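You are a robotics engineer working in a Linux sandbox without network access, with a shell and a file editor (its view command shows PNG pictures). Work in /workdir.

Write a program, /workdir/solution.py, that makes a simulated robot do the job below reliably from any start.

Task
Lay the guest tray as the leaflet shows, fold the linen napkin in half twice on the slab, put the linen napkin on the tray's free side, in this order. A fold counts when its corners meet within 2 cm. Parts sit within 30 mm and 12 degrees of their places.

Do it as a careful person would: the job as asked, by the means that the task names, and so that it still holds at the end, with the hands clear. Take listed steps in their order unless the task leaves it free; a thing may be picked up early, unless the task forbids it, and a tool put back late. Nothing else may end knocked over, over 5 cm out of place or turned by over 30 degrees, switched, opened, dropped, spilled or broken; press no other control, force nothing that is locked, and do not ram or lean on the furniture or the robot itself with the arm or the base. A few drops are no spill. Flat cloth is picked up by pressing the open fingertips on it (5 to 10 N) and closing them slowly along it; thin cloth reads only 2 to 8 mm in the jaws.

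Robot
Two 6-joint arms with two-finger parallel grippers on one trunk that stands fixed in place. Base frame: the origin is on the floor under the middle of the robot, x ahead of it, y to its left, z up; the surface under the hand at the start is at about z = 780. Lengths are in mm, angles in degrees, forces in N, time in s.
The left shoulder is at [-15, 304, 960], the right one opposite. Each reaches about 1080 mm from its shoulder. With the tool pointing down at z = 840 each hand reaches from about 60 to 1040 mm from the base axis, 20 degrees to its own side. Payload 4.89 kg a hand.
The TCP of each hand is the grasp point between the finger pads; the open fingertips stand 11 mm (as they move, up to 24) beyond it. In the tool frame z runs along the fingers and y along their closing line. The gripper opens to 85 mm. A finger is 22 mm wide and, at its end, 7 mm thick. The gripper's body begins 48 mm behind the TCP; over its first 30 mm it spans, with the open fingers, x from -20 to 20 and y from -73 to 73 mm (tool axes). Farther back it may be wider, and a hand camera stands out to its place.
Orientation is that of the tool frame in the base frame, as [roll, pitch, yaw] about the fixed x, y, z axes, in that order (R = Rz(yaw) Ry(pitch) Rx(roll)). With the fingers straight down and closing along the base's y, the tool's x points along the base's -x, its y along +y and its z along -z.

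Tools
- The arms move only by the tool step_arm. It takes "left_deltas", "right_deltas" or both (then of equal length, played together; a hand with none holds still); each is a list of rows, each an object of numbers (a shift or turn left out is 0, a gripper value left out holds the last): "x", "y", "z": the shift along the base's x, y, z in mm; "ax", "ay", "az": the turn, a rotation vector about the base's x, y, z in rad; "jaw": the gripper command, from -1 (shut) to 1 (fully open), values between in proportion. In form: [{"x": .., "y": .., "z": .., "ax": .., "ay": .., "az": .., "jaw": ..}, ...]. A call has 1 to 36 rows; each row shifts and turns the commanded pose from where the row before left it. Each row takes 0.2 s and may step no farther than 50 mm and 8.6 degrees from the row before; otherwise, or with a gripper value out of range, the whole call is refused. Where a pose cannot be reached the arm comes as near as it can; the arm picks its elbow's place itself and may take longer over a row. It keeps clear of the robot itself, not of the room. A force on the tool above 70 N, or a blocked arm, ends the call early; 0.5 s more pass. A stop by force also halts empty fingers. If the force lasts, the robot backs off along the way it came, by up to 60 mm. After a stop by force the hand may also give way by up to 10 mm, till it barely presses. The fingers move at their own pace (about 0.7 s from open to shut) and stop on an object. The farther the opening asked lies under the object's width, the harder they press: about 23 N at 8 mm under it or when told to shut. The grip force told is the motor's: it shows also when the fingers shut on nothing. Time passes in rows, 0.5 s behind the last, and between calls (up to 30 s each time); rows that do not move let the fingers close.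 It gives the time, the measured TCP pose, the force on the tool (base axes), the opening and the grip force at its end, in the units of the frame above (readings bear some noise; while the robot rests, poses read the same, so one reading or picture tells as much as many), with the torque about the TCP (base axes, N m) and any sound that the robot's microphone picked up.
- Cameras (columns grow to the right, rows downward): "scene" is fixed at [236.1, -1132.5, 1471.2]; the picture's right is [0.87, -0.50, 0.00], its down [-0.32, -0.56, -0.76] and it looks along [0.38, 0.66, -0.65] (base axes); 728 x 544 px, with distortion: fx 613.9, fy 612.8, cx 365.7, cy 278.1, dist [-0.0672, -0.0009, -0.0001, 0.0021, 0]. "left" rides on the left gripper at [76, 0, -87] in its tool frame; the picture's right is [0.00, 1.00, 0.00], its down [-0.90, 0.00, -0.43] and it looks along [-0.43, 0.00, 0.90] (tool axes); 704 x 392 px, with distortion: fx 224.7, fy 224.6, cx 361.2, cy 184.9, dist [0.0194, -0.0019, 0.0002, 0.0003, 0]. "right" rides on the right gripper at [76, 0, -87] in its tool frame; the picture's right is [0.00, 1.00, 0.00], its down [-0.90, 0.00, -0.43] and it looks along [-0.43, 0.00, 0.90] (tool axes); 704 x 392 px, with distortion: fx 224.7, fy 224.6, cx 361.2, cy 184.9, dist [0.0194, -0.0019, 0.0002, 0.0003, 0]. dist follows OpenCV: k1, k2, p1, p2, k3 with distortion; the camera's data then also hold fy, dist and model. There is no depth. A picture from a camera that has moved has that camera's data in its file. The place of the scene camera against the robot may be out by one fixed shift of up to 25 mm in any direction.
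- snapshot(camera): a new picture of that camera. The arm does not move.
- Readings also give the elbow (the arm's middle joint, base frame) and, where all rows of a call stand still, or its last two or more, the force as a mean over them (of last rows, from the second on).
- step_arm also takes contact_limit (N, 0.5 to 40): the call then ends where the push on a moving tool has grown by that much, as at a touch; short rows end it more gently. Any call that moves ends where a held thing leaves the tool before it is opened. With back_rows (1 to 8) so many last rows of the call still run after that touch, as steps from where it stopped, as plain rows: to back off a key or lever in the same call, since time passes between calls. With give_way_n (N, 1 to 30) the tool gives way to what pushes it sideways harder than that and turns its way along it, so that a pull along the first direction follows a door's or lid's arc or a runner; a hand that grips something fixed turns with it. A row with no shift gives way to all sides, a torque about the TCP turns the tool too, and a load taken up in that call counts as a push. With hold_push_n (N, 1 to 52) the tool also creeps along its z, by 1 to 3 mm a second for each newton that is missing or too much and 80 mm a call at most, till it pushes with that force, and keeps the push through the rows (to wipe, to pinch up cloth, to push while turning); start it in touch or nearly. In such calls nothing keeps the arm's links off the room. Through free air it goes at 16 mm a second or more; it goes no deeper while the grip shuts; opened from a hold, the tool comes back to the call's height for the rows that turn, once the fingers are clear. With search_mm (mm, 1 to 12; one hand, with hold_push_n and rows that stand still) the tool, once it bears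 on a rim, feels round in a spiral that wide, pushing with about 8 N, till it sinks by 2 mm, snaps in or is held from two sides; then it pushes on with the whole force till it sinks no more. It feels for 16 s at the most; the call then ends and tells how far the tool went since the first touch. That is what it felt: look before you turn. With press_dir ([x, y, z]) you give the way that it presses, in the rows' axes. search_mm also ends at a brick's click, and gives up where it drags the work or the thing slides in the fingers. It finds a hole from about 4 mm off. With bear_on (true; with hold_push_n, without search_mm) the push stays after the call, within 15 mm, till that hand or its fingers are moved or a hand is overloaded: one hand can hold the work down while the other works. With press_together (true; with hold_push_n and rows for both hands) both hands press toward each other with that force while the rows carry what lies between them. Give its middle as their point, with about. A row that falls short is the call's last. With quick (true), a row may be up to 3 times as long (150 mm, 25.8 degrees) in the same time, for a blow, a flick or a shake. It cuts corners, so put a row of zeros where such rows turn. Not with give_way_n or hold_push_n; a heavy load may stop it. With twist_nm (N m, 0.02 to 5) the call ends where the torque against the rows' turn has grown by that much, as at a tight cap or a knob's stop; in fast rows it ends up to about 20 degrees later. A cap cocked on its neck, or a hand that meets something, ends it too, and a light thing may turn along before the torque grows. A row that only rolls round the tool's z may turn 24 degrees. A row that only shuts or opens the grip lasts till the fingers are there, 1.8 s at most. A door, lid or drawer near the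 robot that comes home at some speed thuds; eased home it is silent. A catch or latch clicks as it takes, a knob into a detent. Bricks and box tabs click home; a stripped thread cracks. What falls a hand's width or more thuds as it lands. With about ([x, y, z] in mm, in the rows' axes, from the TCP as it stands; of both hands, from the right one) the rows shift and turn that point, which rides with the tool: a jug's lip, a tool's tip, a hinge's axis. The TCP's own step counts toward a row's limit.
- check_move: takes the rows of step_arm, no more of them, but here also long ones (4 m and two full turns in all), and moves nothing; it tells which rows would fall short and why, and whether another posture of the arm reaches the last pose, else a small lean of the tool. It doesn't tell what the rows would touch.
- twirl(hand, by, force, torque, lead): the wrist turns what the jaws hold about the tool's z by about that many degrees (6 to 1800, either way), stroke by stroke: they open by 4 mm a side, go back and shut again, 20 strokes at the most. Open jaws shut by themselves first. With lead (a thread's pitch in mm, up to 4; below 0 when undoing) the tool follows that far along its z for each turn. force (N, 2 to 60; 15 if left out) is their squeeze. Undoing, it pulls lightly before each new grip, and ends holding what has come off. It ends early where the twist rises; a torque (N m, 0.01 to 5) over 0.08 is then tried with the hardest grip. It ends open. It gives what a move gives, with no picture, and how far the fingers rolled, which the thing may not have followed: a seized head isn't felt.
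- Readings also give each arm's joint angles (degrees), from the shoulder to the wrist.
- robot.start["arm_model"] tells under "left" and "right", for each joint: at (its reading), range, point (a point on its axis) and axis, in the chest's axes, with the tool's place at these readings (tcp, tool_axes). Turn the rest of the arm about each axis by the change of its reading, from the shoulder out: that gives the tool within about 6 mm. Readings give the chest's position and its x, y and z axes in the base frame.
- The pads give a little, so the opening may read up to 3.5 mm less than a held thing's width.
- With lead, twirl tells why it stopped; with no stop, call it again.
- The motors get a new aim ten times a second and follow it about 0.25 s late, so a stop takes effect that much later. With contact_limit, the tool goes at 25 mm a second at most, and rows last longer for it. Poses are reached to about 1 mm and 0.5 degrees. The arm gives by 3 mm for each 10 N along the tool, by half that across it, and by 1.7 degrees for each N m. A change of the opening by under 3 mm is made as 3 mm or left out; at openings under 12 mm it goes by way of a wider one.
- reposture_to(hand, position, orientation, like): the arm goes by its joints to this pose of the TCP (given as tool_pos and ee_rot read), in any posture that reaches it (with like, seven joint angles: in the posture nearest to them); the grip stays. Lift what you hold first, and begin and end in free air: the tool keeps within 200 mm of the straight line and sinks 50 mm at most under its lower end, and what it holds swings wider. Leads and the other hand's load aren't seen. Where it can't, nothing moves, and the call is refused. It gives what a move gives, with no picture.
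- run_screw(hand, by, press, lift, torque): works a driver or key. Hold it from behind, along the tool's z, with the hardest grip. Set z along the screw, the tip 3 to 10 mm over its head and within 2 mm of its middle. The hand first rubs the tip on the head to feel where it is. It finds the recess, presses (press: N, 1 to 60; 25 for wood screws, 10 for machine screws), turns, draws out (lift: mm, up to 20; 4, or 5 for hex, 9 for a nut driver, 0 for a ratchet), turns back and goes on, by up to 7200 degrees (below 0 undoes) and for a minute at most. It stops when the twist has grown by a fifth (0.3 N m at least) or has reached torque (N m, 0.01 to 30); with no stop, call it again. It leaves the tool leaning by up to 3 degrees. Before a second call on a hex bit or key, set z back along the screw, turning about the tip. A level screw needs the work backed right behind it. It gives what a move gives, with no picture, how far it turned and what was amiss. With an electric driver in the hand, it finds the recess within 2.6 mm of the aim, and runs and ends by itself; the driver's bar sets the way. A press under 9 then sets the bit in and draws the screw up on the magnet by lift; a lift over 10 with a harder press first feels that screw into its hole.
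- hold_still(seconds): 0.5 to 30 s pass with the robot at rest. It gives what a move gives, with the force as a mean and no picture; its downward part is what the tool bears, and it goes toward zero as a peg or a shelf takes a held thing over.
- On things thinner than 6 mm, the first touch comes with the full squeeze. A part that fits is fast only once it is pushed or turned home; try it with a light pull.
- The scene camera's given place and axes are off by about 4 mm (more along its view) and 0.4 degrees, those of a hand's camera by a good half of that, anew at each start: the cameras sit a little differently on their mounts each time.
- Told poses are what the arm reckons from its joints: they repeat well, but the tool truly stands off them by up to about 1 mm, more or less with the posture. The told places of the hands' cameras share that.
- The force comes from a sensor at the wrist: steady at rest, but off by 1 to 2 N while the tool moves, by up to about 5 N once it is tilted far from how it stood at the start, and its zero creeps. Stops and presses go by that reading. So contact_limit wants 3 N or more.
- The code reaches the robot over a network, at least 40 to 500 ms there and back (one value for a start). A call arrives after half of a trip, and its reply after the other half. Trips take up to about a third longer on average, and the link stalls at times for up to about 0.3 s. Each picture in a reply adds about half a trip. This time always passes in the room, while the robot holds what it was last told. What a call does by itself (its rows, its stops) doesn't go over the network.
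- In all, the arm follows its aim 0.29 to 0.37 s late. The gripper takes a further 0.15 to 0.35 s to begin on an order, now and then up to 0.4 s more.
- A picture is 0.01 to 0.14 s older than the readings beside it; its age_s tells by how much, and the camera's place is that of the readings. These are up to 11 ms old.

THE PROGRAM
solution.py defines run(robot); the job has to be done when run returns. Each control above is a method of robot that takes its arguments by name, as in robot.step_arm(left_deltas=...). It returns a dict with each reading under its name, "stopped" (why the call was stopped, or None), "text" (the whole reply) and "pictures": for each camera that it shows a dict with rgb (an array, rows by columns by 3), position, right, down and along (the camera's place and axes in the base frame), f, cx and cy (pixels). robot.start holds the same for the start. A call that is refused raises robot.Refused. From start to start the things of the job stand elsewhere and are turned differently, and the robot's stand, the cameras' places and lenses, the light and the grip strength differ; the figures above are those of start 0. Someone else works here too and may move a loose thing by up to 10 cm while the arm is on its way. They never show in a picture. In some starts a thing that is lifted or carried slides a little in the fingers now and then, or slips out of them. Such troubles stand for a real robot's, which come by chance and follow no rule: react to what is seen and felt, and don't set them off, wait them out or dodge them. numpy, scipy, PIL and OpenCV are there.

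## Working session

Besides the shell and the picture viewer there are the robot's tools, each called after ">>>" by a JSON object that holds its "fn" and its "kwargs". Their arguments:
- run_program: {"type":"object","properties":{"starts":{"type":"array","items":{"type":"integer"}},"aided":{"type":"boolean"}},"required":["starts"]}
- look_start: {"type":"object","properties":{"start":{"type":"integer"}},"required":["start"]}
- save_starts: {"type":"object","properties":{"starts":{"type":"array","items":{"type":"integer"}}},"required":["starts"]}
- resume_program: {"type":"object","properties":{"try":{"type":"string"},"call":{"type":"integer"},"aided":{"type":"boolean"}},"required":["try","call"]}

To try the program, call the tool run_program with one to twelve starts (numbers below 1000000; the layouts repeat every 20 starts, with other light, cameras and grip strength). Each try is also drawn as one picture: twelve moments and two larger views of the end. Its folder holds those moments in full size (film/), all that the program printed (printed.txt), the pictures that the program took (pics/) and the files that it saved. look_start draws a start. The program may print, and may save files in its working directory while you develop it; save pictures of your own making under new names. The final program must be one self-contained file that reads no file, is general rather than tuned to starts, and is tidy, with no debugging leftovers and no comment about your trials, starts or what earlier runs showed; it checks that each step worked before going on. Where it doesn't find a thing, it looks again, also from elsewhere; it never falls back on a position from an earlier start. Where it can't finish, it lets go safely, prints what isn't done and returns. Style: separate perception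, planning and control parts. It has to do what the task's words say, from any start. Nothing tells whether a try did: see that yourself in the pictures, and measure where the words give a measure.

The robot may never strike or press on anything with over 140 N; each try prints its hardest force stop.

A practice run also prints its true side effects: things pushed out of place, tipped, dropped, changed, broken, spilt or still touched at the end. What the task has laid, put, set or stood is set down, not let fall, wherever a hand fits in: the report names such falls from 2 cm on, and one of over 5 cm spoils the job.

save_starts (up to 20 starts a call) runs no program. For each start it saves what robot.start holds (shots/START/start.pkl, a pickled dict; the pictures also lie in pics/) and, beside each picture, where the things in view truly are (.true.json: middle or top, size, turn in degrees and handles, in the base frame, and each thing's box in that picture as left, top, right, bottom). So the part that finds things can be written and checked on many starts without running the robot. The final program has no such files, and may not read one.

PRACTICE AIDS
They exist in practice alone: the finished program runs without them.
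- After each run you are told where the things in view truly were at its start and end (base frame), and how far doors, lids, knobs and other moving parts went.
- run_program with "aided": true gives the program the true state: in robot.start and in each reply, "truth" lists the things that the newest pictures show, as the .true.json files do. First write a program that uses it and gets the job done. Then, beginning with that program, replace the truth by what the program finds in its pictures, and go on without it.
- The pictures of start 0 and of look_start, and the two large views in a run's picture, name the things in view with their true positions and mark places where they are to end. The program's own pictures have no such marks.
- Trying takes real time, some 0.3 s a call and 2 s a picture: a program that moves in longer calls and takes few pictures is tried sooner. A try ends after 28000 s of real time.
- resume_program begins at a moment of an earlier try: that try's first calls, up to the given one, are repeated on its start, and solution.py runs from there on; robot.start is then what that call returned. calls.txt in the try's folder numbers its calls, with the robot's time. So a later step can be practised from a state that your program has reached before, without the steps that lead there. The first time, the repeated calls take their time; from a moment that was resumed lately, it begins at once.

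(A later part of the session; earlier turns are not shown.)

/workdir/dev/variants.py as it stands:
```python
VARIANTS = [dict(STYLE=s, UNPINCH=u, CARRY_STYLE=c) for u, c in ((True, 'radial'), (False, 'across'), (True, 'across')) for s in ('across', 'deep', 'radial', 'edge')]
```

```bash
cd /workdir && wc -l src/*.py && cat build.sh
```

```text
   99 src/a_common.py
  218 src/b_perception.py
   88 src/c_cloth_view.py
  249 src/d_planning.py
  168 src/e_cloth_plan.py
   89 src/f_control.py
  197 src/g_tray.py
  133 src/h_napkin.py
 1241 total
#!/bin/bash
# ./build.sh          final file;  ./build.sh dev   with logging wrapper and dev/variants.py
cd /workdir; cat src/*.py > solution.py
if [ "$1" = dev ]; then cat dev/variants.py dev/wrap.py >> solution.py; rm -f tmp/v/*; fi
python -m py_compile solution.py && wc -l solution.py
```

```bash
cd /workdir && cat src/a_common.py src/b_perception.py
```

```text
"""Lay the guest tray, fold the linen napkin twice on the slab and put it on the tray.

Lengths are in mm, angles in degrees, places in the robot's base frame. A hand pose is
[x, y, z, yaw, lean_x, lean_y]: the tool points down, is turned by yaw, and its fingers then
lean toward (lean_x, lean_y) by the length of that vector.
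"""
from dataclasses import dataclass, replace
from itertools import product

import cv2
import numpy as np
from scipy.sparse.csgraph import shortest_path
from scipy.spatial.transform import Rotation

SLAB = 780.0
UP = np.array([0.0, 0.0, 1.0])
HANDS = ("left", "right")


class Failure(Exception):
    """A step of the job cannot be done."""


# ---------------------------------------------------------------- geometry

def wrap(angle, period=360):
    return (angle + period / 2) % period - period / 2


def towards(angle):
    return np.stack([np.cos(np.radians(angle)), np.sin(np.radians(angle))], -1)


def bearing(vector):
    return np.degrees(np.arctan2(vector[1], vector[0]))


def length(vector):
    return np.linalg.norm(vector, axis=-1)


def at_height(xy, z):
    xy = np.asarray(xy, float)[..., :2]
    return np.concatenate([xy, np.broadcast_to(z, xy.shape[:-1])[..., None]], -1)


def pose(xy, z, yaw=0.0, lean=(0.0, 0.0)):
    return np.array([xy[0], xy[1], z, yaw, lean[0], lean[1]], float)


def tool_axes(p):
    """The tool's x, y and z axes as columns."""
    c, s = towards(p[3])
    upright = np.array([[-c, -s, 0.0], [-s, c, 0.0], [0.0, 0.0, -1.0]])
    return cv2.Rodrigues(np.radians([p[5], -p[4], 0.0]))[0] @ upright


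def shifted(p, shift):
    return p + np.r_[shift, 0.0, 0.0, 0.0]


def raised(p, rise):
    return shifted(p, rise * UP)


def at_level(p, z):
    return raised(p, z - p[2])


def drawn_back(p, distance):
    return shifted(p, -distance * tool_axes(p)[:, 2])


def finger_reach(opening):
    """How far the fingertips stand beyond the TCP."""
    return np.sqrt(57.5 ** 2 - (opening / 2 - 5.5) ** 2) - 33


def tip_pose(xy, z, yaw, lean=(0.0, 0.0), opening=0.0):
    """The pose that has the fingertips at the given point."""
    return drawn_back(pose(xy, z, yaw, lean), finger_reach(opening))


@dataclass
class Thing:
    """An object as seen. Its turn points along its handle, its spout or its long side."""
    kind: str
    xy: np.ndarray
    turn: float = 0.0
    foot: float = SLAB
    score: float = 1.0

    def point(self, u, v):
        return self.xy + u * towards(self.turn) + v * towards(self.turn + 90)

    def local(self, xy):
        return (xy - self.xy) @ np.stack([towards(self.turn), towards(self.turn + 90)], -1)


# ---------------------------------------------------------------- perception

BRIGHT, RED, BLUE, SEEN = range(4)


class View:
    """A hand camera's picture as log brightness, redness and blueness, without the gripper."""

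    def __init__(self, picture, hand_pose, opening, offset=(0, 0, 0)):
        self.picture = picture
        self.position = np.float32(picture["position"] - tool_axes(hand_pose) @ offset)
        self.axes = np.array([picture["right"], picture["down"], picture["along"]], np.float32).T
        r, g, b = cv2.split(np.log(cv2.GaussianBlur(picture["rgb"].astype(np.float32), (0, 0), 0.8) + 5))
        seen = np.ones_like(g)
        tip, half = finger_reach(opening), opening / 2
        finger = [(12, half - 1, tip + 2), (12, half + 10, tip + 2), (12, half - 1, tip - 40),
                  (21, half + 32, tip - 42), (21, 74, -70), (21, half, -60)]
        parts = [[(sx * x, sy * y, z) for x, y, z in finger for sx in (-1, 1)] for sy in (-1, 1)]
        for part in parts + [list(product((-24, 24), (-40, 40), (-46, -70)))]:
            corners = self.pixels(hand_pose[:3] + np.array(part) @ tool_axes(hand_pose).T)
            cv2.fillConvexPoly(seen, cv2.convexHull(corners.astype(np.int32)), 0)
        self.channels = cv2.merge([g, r - g, b - g, cv2.erode(seen, np.ones((7, 7)))])

    def pixels(self, points):
        p = self.picture
        x, y, depth = np.moveaxis((points.astype(np.float32) - self.position) @ self.axes, -1, 0)
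        x, y = (np.where(depth > 1, np.clip(a / np.maximum(depth, 1), -2.5, 2.5), 2.5) for a in (x, y))
        k1, k2, p1, p2, k3 = map(float, p["dist"])
        r2 = x * x + y * y
        scale = 1 + r2 * (k1 + r2 * (k2 + r2 * k3))
        column = p["f"] * (x * scale + 2 * p1 * x * y + p2 * (r2 + 2 * x * x)) + p["cx"]
        row = p["fy"] * (y * scale + p1 * (r2 + 2 * y * y) + 2 * p2 * x * y) + p["cy"]
        return np.stack([column, row], -1).astype(np.float32)

    def colours(self, points):
        """The channels where a (rows, columns, 3) array of points shows."""
        return cv2.remap(self.channels, self.pixels(points), None, cv2.INTER_LINEAR)


def ramp(value, low, high):
    return np.clip((value - low) / (high - low), 0, 1)


def is_white(c):
    return ramp(c[..., BRIGHT], 3.8, 4.4) * ramp(c[..., RED], 0.3, 0.15) * ramp(c[..., RED], -0.14, -0.06)


def is_grey(c):
    return ramp(c[..., RED], 0.4, 0.15)


def is_red(c):
    return ramp(c[..., RED], 0.3, 0.55) * ramp(c[..., BRIGHT] + c[..., RED], 4.2, 4.7)


def is_yellow(c):
    return ramp(c[..., BLUE], -0.45, -0.75) * ramp(c[..., RED], 0.45, 0.3) * ramp(c[..., BRIGHT], 4.0, 4.5)


@dataclass
class Outline:
    """Edge points of an object in its own frame, and how its edge looks."""
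    points: np.ndarray
    normals: np.ndarray
    contrast: tuple
    likeness: object
    turns: tuple = (0,)
    side: float = 0.0
    blur: float = 5.0


def closed_edge(corners, count):
    """Evenly spaced points and outward normals of an anticlockwise polygon in space."""
    corners = np.array(list(corners) + [corners[0]], float)
    along = np.r_[0, np.cumsum(length(np.diff(corners, axis=0)))]
    marks = (np.arange(count) + 0.5) * along[-1] / count
    points = np.stack([np.interp(marks, along, corners[:, i]) for i in range(3)], -1)
    run = np.diff(corners, axis=0)[np.searchsorted(along, marks) - 1]
    normals = np.cross(run, np.cross(corners[:-1], corners[1:]).sum(0))
    return points, normals / length(normals)[:, None]


def round_edge(radius, z, count=40):
    return closed_edge(at_height(np.asarray(radius)[..., None] * towards(np.arange(72) * 5.0), z), count)


def mirrored_edge(quarter, z, count):
    half = list(quarter) + [(-u, v) for u, v in quarter[::-1]]
    return closed_edge(at_height(half + [(-u, -v) for u, v in half], z), count)


def jug_edges():
    """The outside of the creamer's rim, and its inside along the spout."""
    spout = 8.0 * np.clip(1 - abs(wrap(np.arange(72) * 5.0)) / 45, 0, 1) ** 1.5
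    outer, out = round_edge(23.5 + spout, 65, 32)
    inner, into = round_edge(18.5 + 0.9 * spout, 65, 40)
    front = inner[:, 0] > 0
    return np.vstack([outer, inner[front]]), np.vstack([out, -into[front]])


CAKE_EDGE = mirrored_edge([(20, 15), (18, 17)], 21, 36)
OUTLINES = {
    "tray": Outline(*mirrored_edge([(216, 95), (186, 135), (170, 151.5)], 22, 80), (-0.8, -4, 0), is_grey,
                    turns=range(-114, -65, 6), blur=18),
    "leaflet": Outline(*closed_edge([(-210, 0, 0), (210, 0, 0), (210, 141, 265), (-210, 141, 265)], 60),
                       (1.5, -2, 0), is_white, turns=range(-114, -65, 6), blur=18),
    "cup": Outline(*round_edge(45.0, 63), (1.5, -1, 0), is_white, blur=6),
    "creamer": Outline(*jug_edges(), (1.5, 0, 0), is_white, turns=range(0, 360, 24), blur=3),
    "saucer": Outline(*round_edge(75.0, 20), (0, -5, 0), is_grey, blur=8),
    "laid saucer": Outline(*round_edge(75.0, 20), (3, 0, 0), is_grey, blur=8),
    "tea cake": Outline(*CAKE_EDGE, (0.8, 0, -1.6), is_yellow, turns=range(-180, 0, 15), side=17),
    "rice cake": Outline(*CAKE_EDGE, (1.2, 1.8, 0), is_red, turns=range(-180, 0, 15), side=17),
}


def outline_of(kind, foot):
    return OUTLINES["laid saucer" if kind == "saucer" and foot > SLAB else kind]


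def placed(outline, places, foot):
    """The outline's points and normals at each place (x, y, turn)."""
    c, s = towards(places[:, 2]).T
    spin = np.stack([c, s, 0 * c, -s, c, 0 * c, 0 * c, 0 * c, 1 + 0 * c], -1).reshape(-1, 3, 3)
    return outline.points @ spin + at_height(places, foot)[:, None], outline.normals @ spin


def edge_steps(views, outline, points, normals, offset):
    """The contrast across each edge point in the steepest view that shows it, and if one does."""
    steps, steepest = np.zeros((2, *points.shape[:2]))
    for view in views:
        sight = view.position - points
        reach = np.maximum(offset, 1.5 * length(sight) / view.picture["f"])[..., None] * normals
        edge = points - outline.side * ((sight * normals).sum(-1) > 0)[..., None] * UP
        inner, outer = view.colours(edge - reach), view.colours(edge + reach)
        step = (inner - outer)[..., :3] @ np.float32(outline.contrast)
        likeness = np.maximum(outline.likeness(inner), outline.likeness(view.colours(edge - 2 * reach)))
        steep = sight[..., 2] / length(sight) * (inner[..., SEEN] * outer[..., SEEN] > 0.99)
        steps = np.where(steep > steepest, np.minimum(step, step * likeness), steps)
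        steepest = np.maximum(steepest, steep)
    return steps, steepest > 0


def outline_scores(views, outline, places, foot, offset):
    """How well the views show the outline at each place, from -1 to 1."""
    steps, seen = edge_steps(views, outline, *placed(outline, places, foot), offset)
    return np.tanh(steps).sum(1) / np.maximum(seen.sum(1), 0.75 * len(outline.points))


def grid(*axes):
    return np.stack(np.meshgrid(*axes, indexing="ij"), -1).reshape(-1, len(axes))


def refine(views, thing):
    """The thing moved to where its outline fits best nearby; its score is the share of edge found."""
    outline = outline_of(thing.kind, thing.foot)
    place, size = np.r_[thing.xy, thing.turn], length(outline.points[:, :2]).max()
    turning, ticks = len(outline.turns) > 1, np.arange(-2, 3)
    for offset in outline.blur * np.array([1, 1, 0.7, 0.45]):
        turns = ticks * np.degrees(0.8 * offset / size) if turning else [0]
        places = place + grid(ticks * 0.5 * offset, ticks * 0.5 * offset, turns)
        place = places[outline_scores(views, outline, places, thing.foot, offset).argmax()]
    pixel = min(length(view.position - at_height(place, thing.foot)) / view.picture["f"] for view in views)
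    shifts = np.linspace(-1, 1, 21)[:, None] * np.clip(0.8 * outline.blur, 3 * pixel, 5 * pixel)
    for _ in range(3):
        points, normals = placed(outline, place[None], thing.foot)
        steps, seen = edge_steps(views, outline, points + shifts[..., None] * normals, normals, 0.0)
        peaks = np.clip(steps - 0.6 * steps.max(0), 1e-9, None)
        misses, clear = (peaks * shifts).sum(0) / peaks.sum(0), ramp(steps.max(0), 0.1, 0.45)
        (u, v), (nx, ny) = (points[0, :, :2] - place[:2]).T, normals[0, :, :2].T
        effects = np.stack([nx, ny, turning * (u * ny - v * nx) / size, np.ones_like(nx)], -1)
        change = np.zeros(4)
        for _ in range(6):
            weights = clear / (1 + ((misses - effects @ change) / pixel) ** 2)
            change = np.linalg.solve((effects.T * weights) @ effects + np.diag([0.05, 0.05, 0.02, 1.0]),
                                     (effects.T * weights) @ misses)
        place = place + [change[0], change[1], np.degrees(change[2] / size)]
    score = weights.sum() / max(seen.all(0).sum(), 0.75 * len(weights))
    return replace(thing, xy=place[:2], turn=place[2], score=score)


def find(views, kind, middle, extent, foot=SLAB, allowed=None):
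    """Places within the extent round the middle where the views show such a thing, best first."""
    outline = outline_of(kind, foot)
    size = length(outline.points[:, :2]).min()
    xy = middle + grid(*(np.arange(-e, e + 1, outline.blur) for e in np.broadcast_to(extent, 2)))
    xy = xy if allowed is None else xy[allowed(xy)]
    if size < 100 and len(xy):
        probes = at_height(xy[:, None] + outline.points[::4, :2] * 0.85, foot + outline.points[::4, 2])
        parts = np.array_split(probes, len(xy) // 20000 + 1)
        xy = xy[np.any([np.concatenate([outline.likeness(view.colours(part)).mean(1) > 0.45 for part in parts])
                        for view in views], 0)]
    places = np.array([(*p, turn) for p in xy for turn in outline.turns])
    if not len(places):
        return []
    scores = np.concatenate([outline_scores(views, outline, part, foot, outline.blur)
                             for part in np.array_split(places, len(places) // 8000 + 1)])
    found = []
    while len(found) < 4 and scores.max() > 0.2:
        best = places[scores.argmax()]
        found.append(refine(views, Thing(kind, best[:2], best[2], foot)))
        scores[length(places[:, :2] - best[:2]) < size + 15] = -1
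    return sorted(found, key=lambda thing: -thing.score)


def handle_turn(view, cup):
    """The direction of a cup's handle, and how clearly it shows."""
    turns = np.arange(0, 360, 1.5)
    out, across = towards(turns)[:, None], at_height(towards(turns + 90), 0.0)[:, None]
    radii, heights = np.array([[56, 60, 63, 66, 68], [52, 51, 48, 45, 42]])
    spine = at_height(cup.xy + out * radii[:, None], cup.foot + heights)
    middle = view.colours(spine)
    sides = [view.colours(spine + sign * width * across)[..., BRIGHT] for sign in (-1, 1) for width in (8, 11)]
    scores = (is_white(middle) * middle[..., SEEN] * np.tanh(middle[..., BRIGHT] - sides).mean(0)).mean(1)
    near = wrap(turns - turns[scores.argmax()])
    weights = np.clip(scores - 0.7 * scores.max(), 1e-9, None) * (abs(near) < 15)
    return turns[scores.argmax()] + np.average(near, weights=weights), scores.max()
```

```bash
cd /workdir && cat src/c_cloth_view.py src/d_planning.py
```

```text
def top_view(view, middle, half, z, cell=2.0):
    """The view's channels on a level square (rows along x, columns along y), and its points."""
    ticks = np.arange(-half, half + 1, cell)
    xy = middle + grid(ticks, ticks).reshape(len(ticks), len(ticks), 2)
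    return view.colours(at_height(xy, z)), xy


@dataclass
class Tip:
    """A pointed place on the napkin's border, with its angle and the direction that halves it."""
    xy: np.ndarray
    angle: float
    inward: float
    index: int


@dataclass
class Silhouette:
    """The napkin from above: its anticlockwise border, its area and its centre."""
    border: np.ndarray
    area: float
    centre: np.ndarray
    whole: bool

    def tips(self, arm=24):
        before, after = (bearing((np.roll(self.border, shift, 0) - self.border).T) for shift in (arm, -arm))
        angles = (before - after) % 360
        sharpest = np.min([np.roll(angles, shift) for shift in range(-arm, arm + 1)], 0)
        return [Tip(self.border[i], angles[i], after[i] + angles[i] / 2, i)
                for i in np.flatnonzero((angles == sharpest) & (angles < 140))]

    def bulge(self, first, second):
        """How far the border between two tips strays from their chord, the straighter way round."""
        strays = abs((self.border - first.xy) @ towards(bearing(second.xy - first.xy) + 90))
        low, high = sorted((first.index, second.index))
        return min(strays[low:high + 1].max(), np.r_[strays[high:], strays[:low + 1]].max())

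    def rectangle(self):
        """The rectangle along the middles of its sides, as a thing with its two half lengths."""
        _, _, turn = cv2.minAreaRect(self.border.astype(np.float32))
        box = Thing("napkin", self.centre, turn)
        for _ in range(3):
            local = box.local(self.border)
            half = abs(local).max(0)
            ends, slopes = np.zeros((2, 2, 2))
            for axis, (k, sign) in product((0, 1), enumerate((-1, 1))):
                side = local[(sign * local[:, axis] > 0) & (abs(local[:, 1 - axis]) < 0.7 * half[1 - axis])]
                slopes[axis, k], ends[axis, k] = np.polyfit(side[:, 1 - axis], side[:, axis], 1)
            lean = np.average(slopes.mean(1) * [-1, 1], weights=half[::-1] ** 2)
            box = replace(box, xy=box.point(*ends.mean(1)), turn=box.turn + np.degrees(np.arctan(lean)))
        half = np.diff(ends)[:, 0] / 2
        return (box, half) if half[0] > half[1] else (replace(box, turn=box.turn + 90), half[::-1])

    def gaps(self, points):
        """How far each point lies outside of the border."""
        border = self.border.astype(np.float32)
        return np.array([-cv2.pointPolygonTest(border, tuple(map(float, xy)), True) for xy in points])


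def napkin_silhouette(view, middle, half, foot=SLAB, allowed=None):
    """The largest pale green patch round the middle."""
    colours, xy = top_view(view, middle, half, foot + 2, 1.5)
    seen = colours[..., SEEN] > 0.99
    allowed = seen if allowed is None else seen & allowed(xy)
    red = cv2.GaussianBlur(colours[..., RED], (0, 0), 1.2)
    core = allowed & (red < -0.04) & (colours[..., BRIGHT] > 4.4) & (colours[..., BLUE] < -0.1)
    count, labels, stats, _ = cv2.connectedComponentsWithStats(cv2.erode(core.astype(np.uint8), np.ones((5, 5))))
    if count < 2 or stats[1:, cv2.CC_STAT_AREA].max() < 600:
        return None
    core = labels == 1 + stats[1:, cv2.CC_STAT_AREA].argmax()
    level = np.median(colours[core, BRIGHT])
    ground = np.median(colours[allowed & (cv2.dilate(core.astype(np.uint8), np.ones((61, 61))) > 0) & ~core, BRIGHT])
    lit = ramp(colours[..., BRIGHT], min(ground, level - 0.8), level)
    cloth = allowed & (red < -0.13 + 0.27 * lit) & (lit > (0.0 if foot == SLAB else 0.55)) & (colours[..., BLUE] < -0.06)
    cloth = cv2.morphologyEx(cloth.astype(np.uint8), cv2.MORPH_OPEN, cv2.getStructuringElement(cv2.MORPH_CROSS, (3, 3)))
    cloth = cv2.morphologyEx(cloth, cv2.MORPH_CLOSE, np.ones((5, 5)))
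    _, labels = cv2.connectedComponents(cloth)
    patch = (labels == np.bincount(labels[core]).argmax()).astype(np.uint8)
    contour = max(cv2.findContours(patch, cv2.RETR_EXTERNAL, cv2.CHAIN_APPROX_NONE)[0], key=len)[:, 0]
    border = xy[contour[:, 1], contour[:, 0]]
    if cv2.contourArea(border.astype(np.float32), oriented=True) < 0:
        border = border[::-1]
    moments = cv2.moments(border.astype(np.float32))
    visible = cv2.erode(seen.astype(np.uint8), np.ones((7, 7)), borderValue=0)
    return Silhouette(border, moments["m00"], np.array([moments["m10"], moments["m01"]]) / moments["m00"],
                      bool(visible[contour[:, 1], contour[:, 0]].all()))


# ---------------------------------------------------------------- planning: arms and room

SIDES = {"left": 1, "right": -1}
CAMERA = np.array([76.0, 0.0, -87.0])
TRAVEL_LEVEL = SLAB + 120
GRIPPER_BALLS = np.array([
    (0, 0, 8, 17), (0, 22, -22, 22), (0, -22, -22, 22), (0, 45, -50, 22), (0, -45, -50, 22),
    (0, 48, -80, 24), (0, -48, -80, 24), (0, 0, -75, 30), (0, 0, -115, 40), (50, 0, -100, 22),
    (80, 0, -97, 28), (-38, 0, -100, 24), (0, 0, -160, 44), (0, 0, -200, 44), (0, 0, -245, 50)], float)
# Upright cylinders round a thing: offset along its turn, radius, height.
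POSTS = {"cup": [(0, 46, 63), (60, 13, 56)], "creamer": [(0, 28, 66), (20, 12, 66)], "saucer": [(0, 76, 20)],
         "tea cake": [(-4, 24, 22), (4, 24, 22)], "rice cake": [(-4, 24, 22), (4, 24, 22)], "napkin": [(0, 120, 50)]}


def other(hand):
    return HANDS[hand == "left"]


def shoulder(hand):
    return np.array([60.0, 420.0 * SIDES[hand], 960.0])


def wrist_and_heading(hand, p):
    wrist = drawn_back(p, 242)[:3]
    out = (wrist - shoulder(hand))[:2]
    return wrist, bearing(out) + SIDES[hand] * np.degrees(np.arcsin(134 / max(length(out), 134)))


def unwound(hand, p):
    """The same pose, its yaw counted within the range of the last joint."""
    heading = wrist_and_heading(hand, p)[1]
    return np.r_[p[:3], heading + wrap(p[3] - heading), p[4:]]


def arm_shape(hand, p):
    """Balls (x, y, z, radius) that cover the arm, and the slack to the limits of its reach."""
    axes, base = tool_axes(p), shoulder(hand)
    wrist, heading = wrist_and_heading(hand, p)
    ahead, across = at_height(towards([heading, heading + 90]), 0.0)
    offset = np.cross(axes[:, 2], across)
    knee = wrist - 100 * offset / length(offset)
    far, high = (knee - base) @ ahead, knee[2] - base[2]
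    span = np.hypot(far, high)
    rise = np.arctan2(high, far) + np.arccos(np.clip((425 ** 2 + span ** 2 - 392 ** 2) / (850 * span), -1, 1))
    elbow, out = base + 425 * (np.cos(rise) * ahead + np.sin(rise) * UP), SIDES[hand] * across
    links = [(base - 138 * out, elbow - 138 * out, 58, 10), (elbow - 7 * out, knee + 127 * out, 48, 10),
             (knee + 127 * out, knee, 46, 4), (knee, wrist, 46, 4)]
    balls = [np.linspace(np.r_[start, radius], np.r_[end, radius], count) for start, end, radius, count in links]
    balls.append(np.c_[p[:3] + GRIPPER_BALLS[:, :3] @ axes.T, GRIPPER_BALLS[:, 3]])
    return np.vstack(balls), min(805 - span, span - 172, 3 * (170 - abs(heading - p[3])))


def slack(hand, p):
    return arm_shape(hand, p)[1]


def gripper_points(p, opening):
    tip, half = finger_reach(opening), opening / 2
    quarter = [(11, half, tip), (11, half + 7, tip), (11, half + 13, tip - 20), (15, half + 22, tip - 32),
               (19, half + 30, tip - 42), (19, 71, -70), (19, 71, -92), (19, 0, -48)]
    points = [(sx * x, sy * y, z) for x, y, z in quarter for sx in (-1, 1) for sy in (-1, 1)]
    return p[:3] + np.array(points + list(product((-55, 60, 100), (-21, 21), (-80, -118)))) @ tool_axes(p).T


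def clearance(points, things):
    """How far each point keeps from the things."""
    room = np.full(points.shape[:-1], 300.0)
    for thing in things:
        u, v = np.moveaxis(thing.local(points[..., :2]), -1, 0)
        z = points[..., 2] - thing.foot
        if thing.kind == "leaflet":
            solids = [(abs(u) - 212, z - 267, 0.47 * z - 0.88 * v, v - 300)]
        elif thing.kind == "tray":
            solids = [(abs(u) - 216, abs(v) - 152, z - 23, np.minimum(170 - abs(u), 132 - abs(v)))]
        elif thing.kind == "surroundings":
            solids = [(565 - u, z - 320), (u + 745, z - 110), (560 - v, z - 110)]
        else:
            solids = [(np.hypot(u - offset, v) - radius, z - top) for offset, radius, top in POSTS[thing.kind]]
        room = np.min([room] + [np.max(solid, 0) for solid in solids], 0)
    return room


def room_at(poses, things, opening):
    """The least of the hands' clearance, the arms' slack and the gap between the arms."""
    rooms, shapes = [], []
    for hand, p in poses.items():
        balls, spare = arm_shape(hand, p)
        links = np.vstack([balls[:-len(GRIPPER_BALLS)], balls[-3:]])
        rooms += [spare, clearance(gripper_points(p, opening), things).min(),
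                  (np.minimum(clearance(links[:, :3], things), links[:, 2] - SLAB) - links[:, 3]).min()]
        shapes.append(balls)
    if len(shapes) == 2:
        a, b = shapes
        rooms.append((length(a[:, None, :3] - b[:, :3]) - a[:, 3:] - b[:, 3]).min())
    return min(rooms)


def in_steps(paths, step, turn):
    """Paths of equally many poses, cut into rows that are short enough for all hands."""
    paths = np.array(paths)
    legs = np.diff(paths, axis=1)
    counts = np.maximum(length(legs[..., :3]) / step, length(legs[..., 3:]) / turn).max(0)
    rows = [np.linspace(paths[:, i], paths[:, i + 1], max(2, 1 + int(np.ceil(count))))[1:]
            for i, count in enumerate(counts) if count > 1e-6 or i == len(counts) - 1]
    return np.concatenate([paths[None, :, 0]] + rows).swapaxes(0, 1)


def room_along(paths, things, opening):
    """The least room on the way, after its first pose."""
    rows = in_steps(list(paths.values()), 60, 25).swapaxes(0, 1)[1:]
    return min(room_at(dict(zip(paths, row)), things, opening) for row in rows)


def transit(starts, goals, things, opening):
    """Ways for both empty hands: up, across and down, with a bend where the straight way is barred."""
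    best, best_room = None, -np.inf
    for back, up, aside in ((0, 0, 0), (80, 0, 0), (-80, 60, 0), (0, 60, 120), (160, 60, 0), (80, 160, 0)):
        paths = {}
        for hand in HANDS:
            if hand not in goals:
                paths[hand] = [starts[hand]] * 5
                continue
            first, last = (at_level(p, max(p[2], TRAVEL_LEVEL)) for p in (starts[hand], goals[hand]))
            middle = shifted((first + last) / 2, (-back, aside * SIDES[hand], up))
            paths[hand] = [starts[hand], first, middle, last, goals[hand]]
        room = room_along({hand: path[1:4] for hand, path in paths.items()}, things, opening)
        if room > best_room:
            best, best_room = {hand: paths[hand][1:] for hand in goals}, room
        if room > 4:
            break
    return best, best_room


def within_reach(hand, pose_for, xy):
    """The first of ever more leaning poses that the arm reaches."""
    out = towards(bearing(xy - shoulder(hand)[:2]))
    poses = [pose_for(lean * out) for lean in (0, 8, -8, 16, -16, 24, 32, 40, 48)]
    return max(poses, key=lambda p: min(slack(hand, p), 12))


def viewpoint(hand, xy, distance, ahead=0.13, yaw=0.0):
    """A pose from which the hand's camera shows a point on the slab clear of the fingers."""
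    def pose_for(lean):
        p = pose(xy, SLAB, yaw, lean)
        return shifted(p, -tool_axes(p) @ (CAMERA + distance * np.array([-ahead, 0, 1])))
    return within_reach(hand, pose_for, xy)


def resting_pose(hand):
    return pose((420, 540 * SIDES[hand]), SLAB + 330)


# ---------------------------------------------------------------- planning: the parts

TRAY_FLOOR = SLAB + 3
# The leaflet's steps: the part, its place on the tray (to the right, to the back) and its turn.
LEAFLET = {"cup 1": ((-97, 85), 180), "cup 2": ((31, 85), 180), "creamer": ((126, 89), -90),
           "saucer": ((88, -53), 0), "tea cake": ((88, -53), 0), "rice cake": ((88, -53), 0)}
STANDS_ON = {"tea cake": "saucer", "rice cake": "tea cake"}
FREE_SIDE = (-85, -48)
# How far a part that stands on another has its foot above that one's.
BEARS = {"saucer": 6, "tea cake": 22}


@dataclass
class Grip:
    """How a part is held: poses in its own frame with their costs, and the jaws' openings."""
    holds: list
    wide: float
    loose: float
    thickness: tuple
    radius: float
    slide: float = 0.0


def saucer_hold(side, flip):
    rim = pose(75 * towards(side), 19, side + flip, -50 * towards(side))
    return shifted(drawn_back(rim, 11), -5 * at_height(np.cos(np.radians(50)) * towards(side), -np.sin(np.radians(50))))


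CAKE_GRIP = Grip([(pose((0, 0), 28, yaw), 0 if yaw % 180 else 12) for yaw in (90, -90, 0, 180)], 58, 52, (28, 46), 38)
GRIPS = {
    "cup": Grip([(pose(42 * towards(side), 65, side + flip, roll * towards(side + 90) - 7 * towards(side)),
                  abs(roll) / 4 + 5 * (abs(side) < 90))
                 for side in (180, 150, -150, 120, -120, 90, -90, 60, -60) for flip in (90, -90) for roll in (0, 22, -22)],
                28, 20, (3, 13), 72),
    "creamer": Grip([(pose((0, 0), 48, yaw + flip), abs(yaw) / 20) for yaw in range(-50, 51, 10) for flip in (0, 180)],
                    72, 64, (44, 60), 40),
    "saucer": Grip([(saucer_hold(side, flip), 0) for side in range(0, 360, 30) for flip in (90, -90)],
                   22, 22, (2.5, 13), 76, slide=22),
    "tea cake": CAKE_GRIP,
    "rice cake": CAKE_GRIP,
}


def held_pose(hand, thing, hold):
    lean = thing.point(*hold[4:]) - thing.xy
    return unwound(hand, pose(thing.point(*hold[:2]), thing.foot + hold[2], thing.turn + hold[3], lean))


def route(start, goal, level, radius, things):
    """The corners of a short way for a round thing whose foot passes at that level, and its room."""
    tall = [t for t in things if t.kind in POSTS and clearance(at_height(t.xy, level - 6), [t]) < 0]
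    nodes = np.vstack([start, goal] + [t.xy + (POSTS[t.kind][0][1] + radius + margin) * towards(np.arange(0, 360, 45))
                                       for t in tall for margin in (25, 65)])
    marks = np.linspace(*np.broadcast_arrays(nodes[:, None], nodes), 24)
    room = clearance(at_height(marks, level), tall + [t for t in things if t.kind in ("leaflet", "surroundings")]) - radius
    cost = (length(nodes[:, None] - nodes) + 20) * (1 + (np.clip(22 - room, 0, None) / 5) ** 2).mean(0)
    after, way = shortest_path(cost, indices=1, return_predecessors=True)[1], [0]
    while way[-1] != 1:
        way.append(after[way[-1]])
    return nodes[way], room[:, way[:-1], way[1:]].min() - min(room[0, 0, 0], room[0, 1, 1], 0)


def ways_to_hold(thing, goal, things):
    """Hands and holds that have room both at the thing and at its goal, best first."""
    grip, options = GRIPS[thing.kind], []
    turns = thing.turn + np.array([0, 30, -30, 60, -60]) if thing.kind == "saucer" else [goal.turn]
    for hand, (hold, cost) in product(HANDS, grip.holds):
        first = held_pose(hand, thing, hold)
        first_room = min(room_at({hand: first}, things, grip.wide), slack(hand, raised(first, 60)))
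        for turn in turns if first_room > 0 else ():
            last = held_pose(hand, replace(goal, turn=turn), hold)
            rooms = np.minimum([first_room, room_at({hand: last}, things, grip.loose)], 16)
            twist = abs(last[3] - first[3]) + abs(first[3]) + abs(last[3])
            if rooms.min() > 0:
                options.append((rooms.min() + rooms.mean() - cost - twist / 40, hand, hold, first, last))
    return [option[1:] for option in sorted(options, key=lambda option: -option[0])]


def plan_carry(thing, goal, things):
    """The hand, and its poses from the grasp, by a low way round the others, to the release."""
    grip = GRIPS[thing.kind]
    things = [t for t in things if t.kind not in BEARS or min(length(t.xy - thing.xy), length(t.xy - goal.xy)) > 45]
    options = ways_to_hold(thing, goal, things)
    for level in (max(SLAB + 40, goal.foot + 17, thing.foot + 17), SLAB + 85):
        corners, room = route(thing.xy, goal.xy, level, grip.radius, things)
        marks = np.r_[0, np.cumsum(length(np.diff(corners, axis=0)) + 1)]
        for hand, hold, first, last in options[:8] if room >= 0 else ():
            turn = last[3] - first[3]
            shares = np.linspace(0, 1, 2 + int(max(marks[-1] / 28, abs(turn) / 6.5)))
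            xy = np.stack([np.interp(shares * marks[-1], marks, axis) for axis in corners.T], -1)
            way = [held_pose(hand, Thing(thing.kind, p, thing.turn + share * turn, level), hold)
                   for p, share in zip(xy, shares)]
            if room_along({hand: [first] + way}, things, grip.loose) > 0:
                return hand, [first] + way + [last]
    raise Failure(f"no room to take the {thing.kind} to its place")
```

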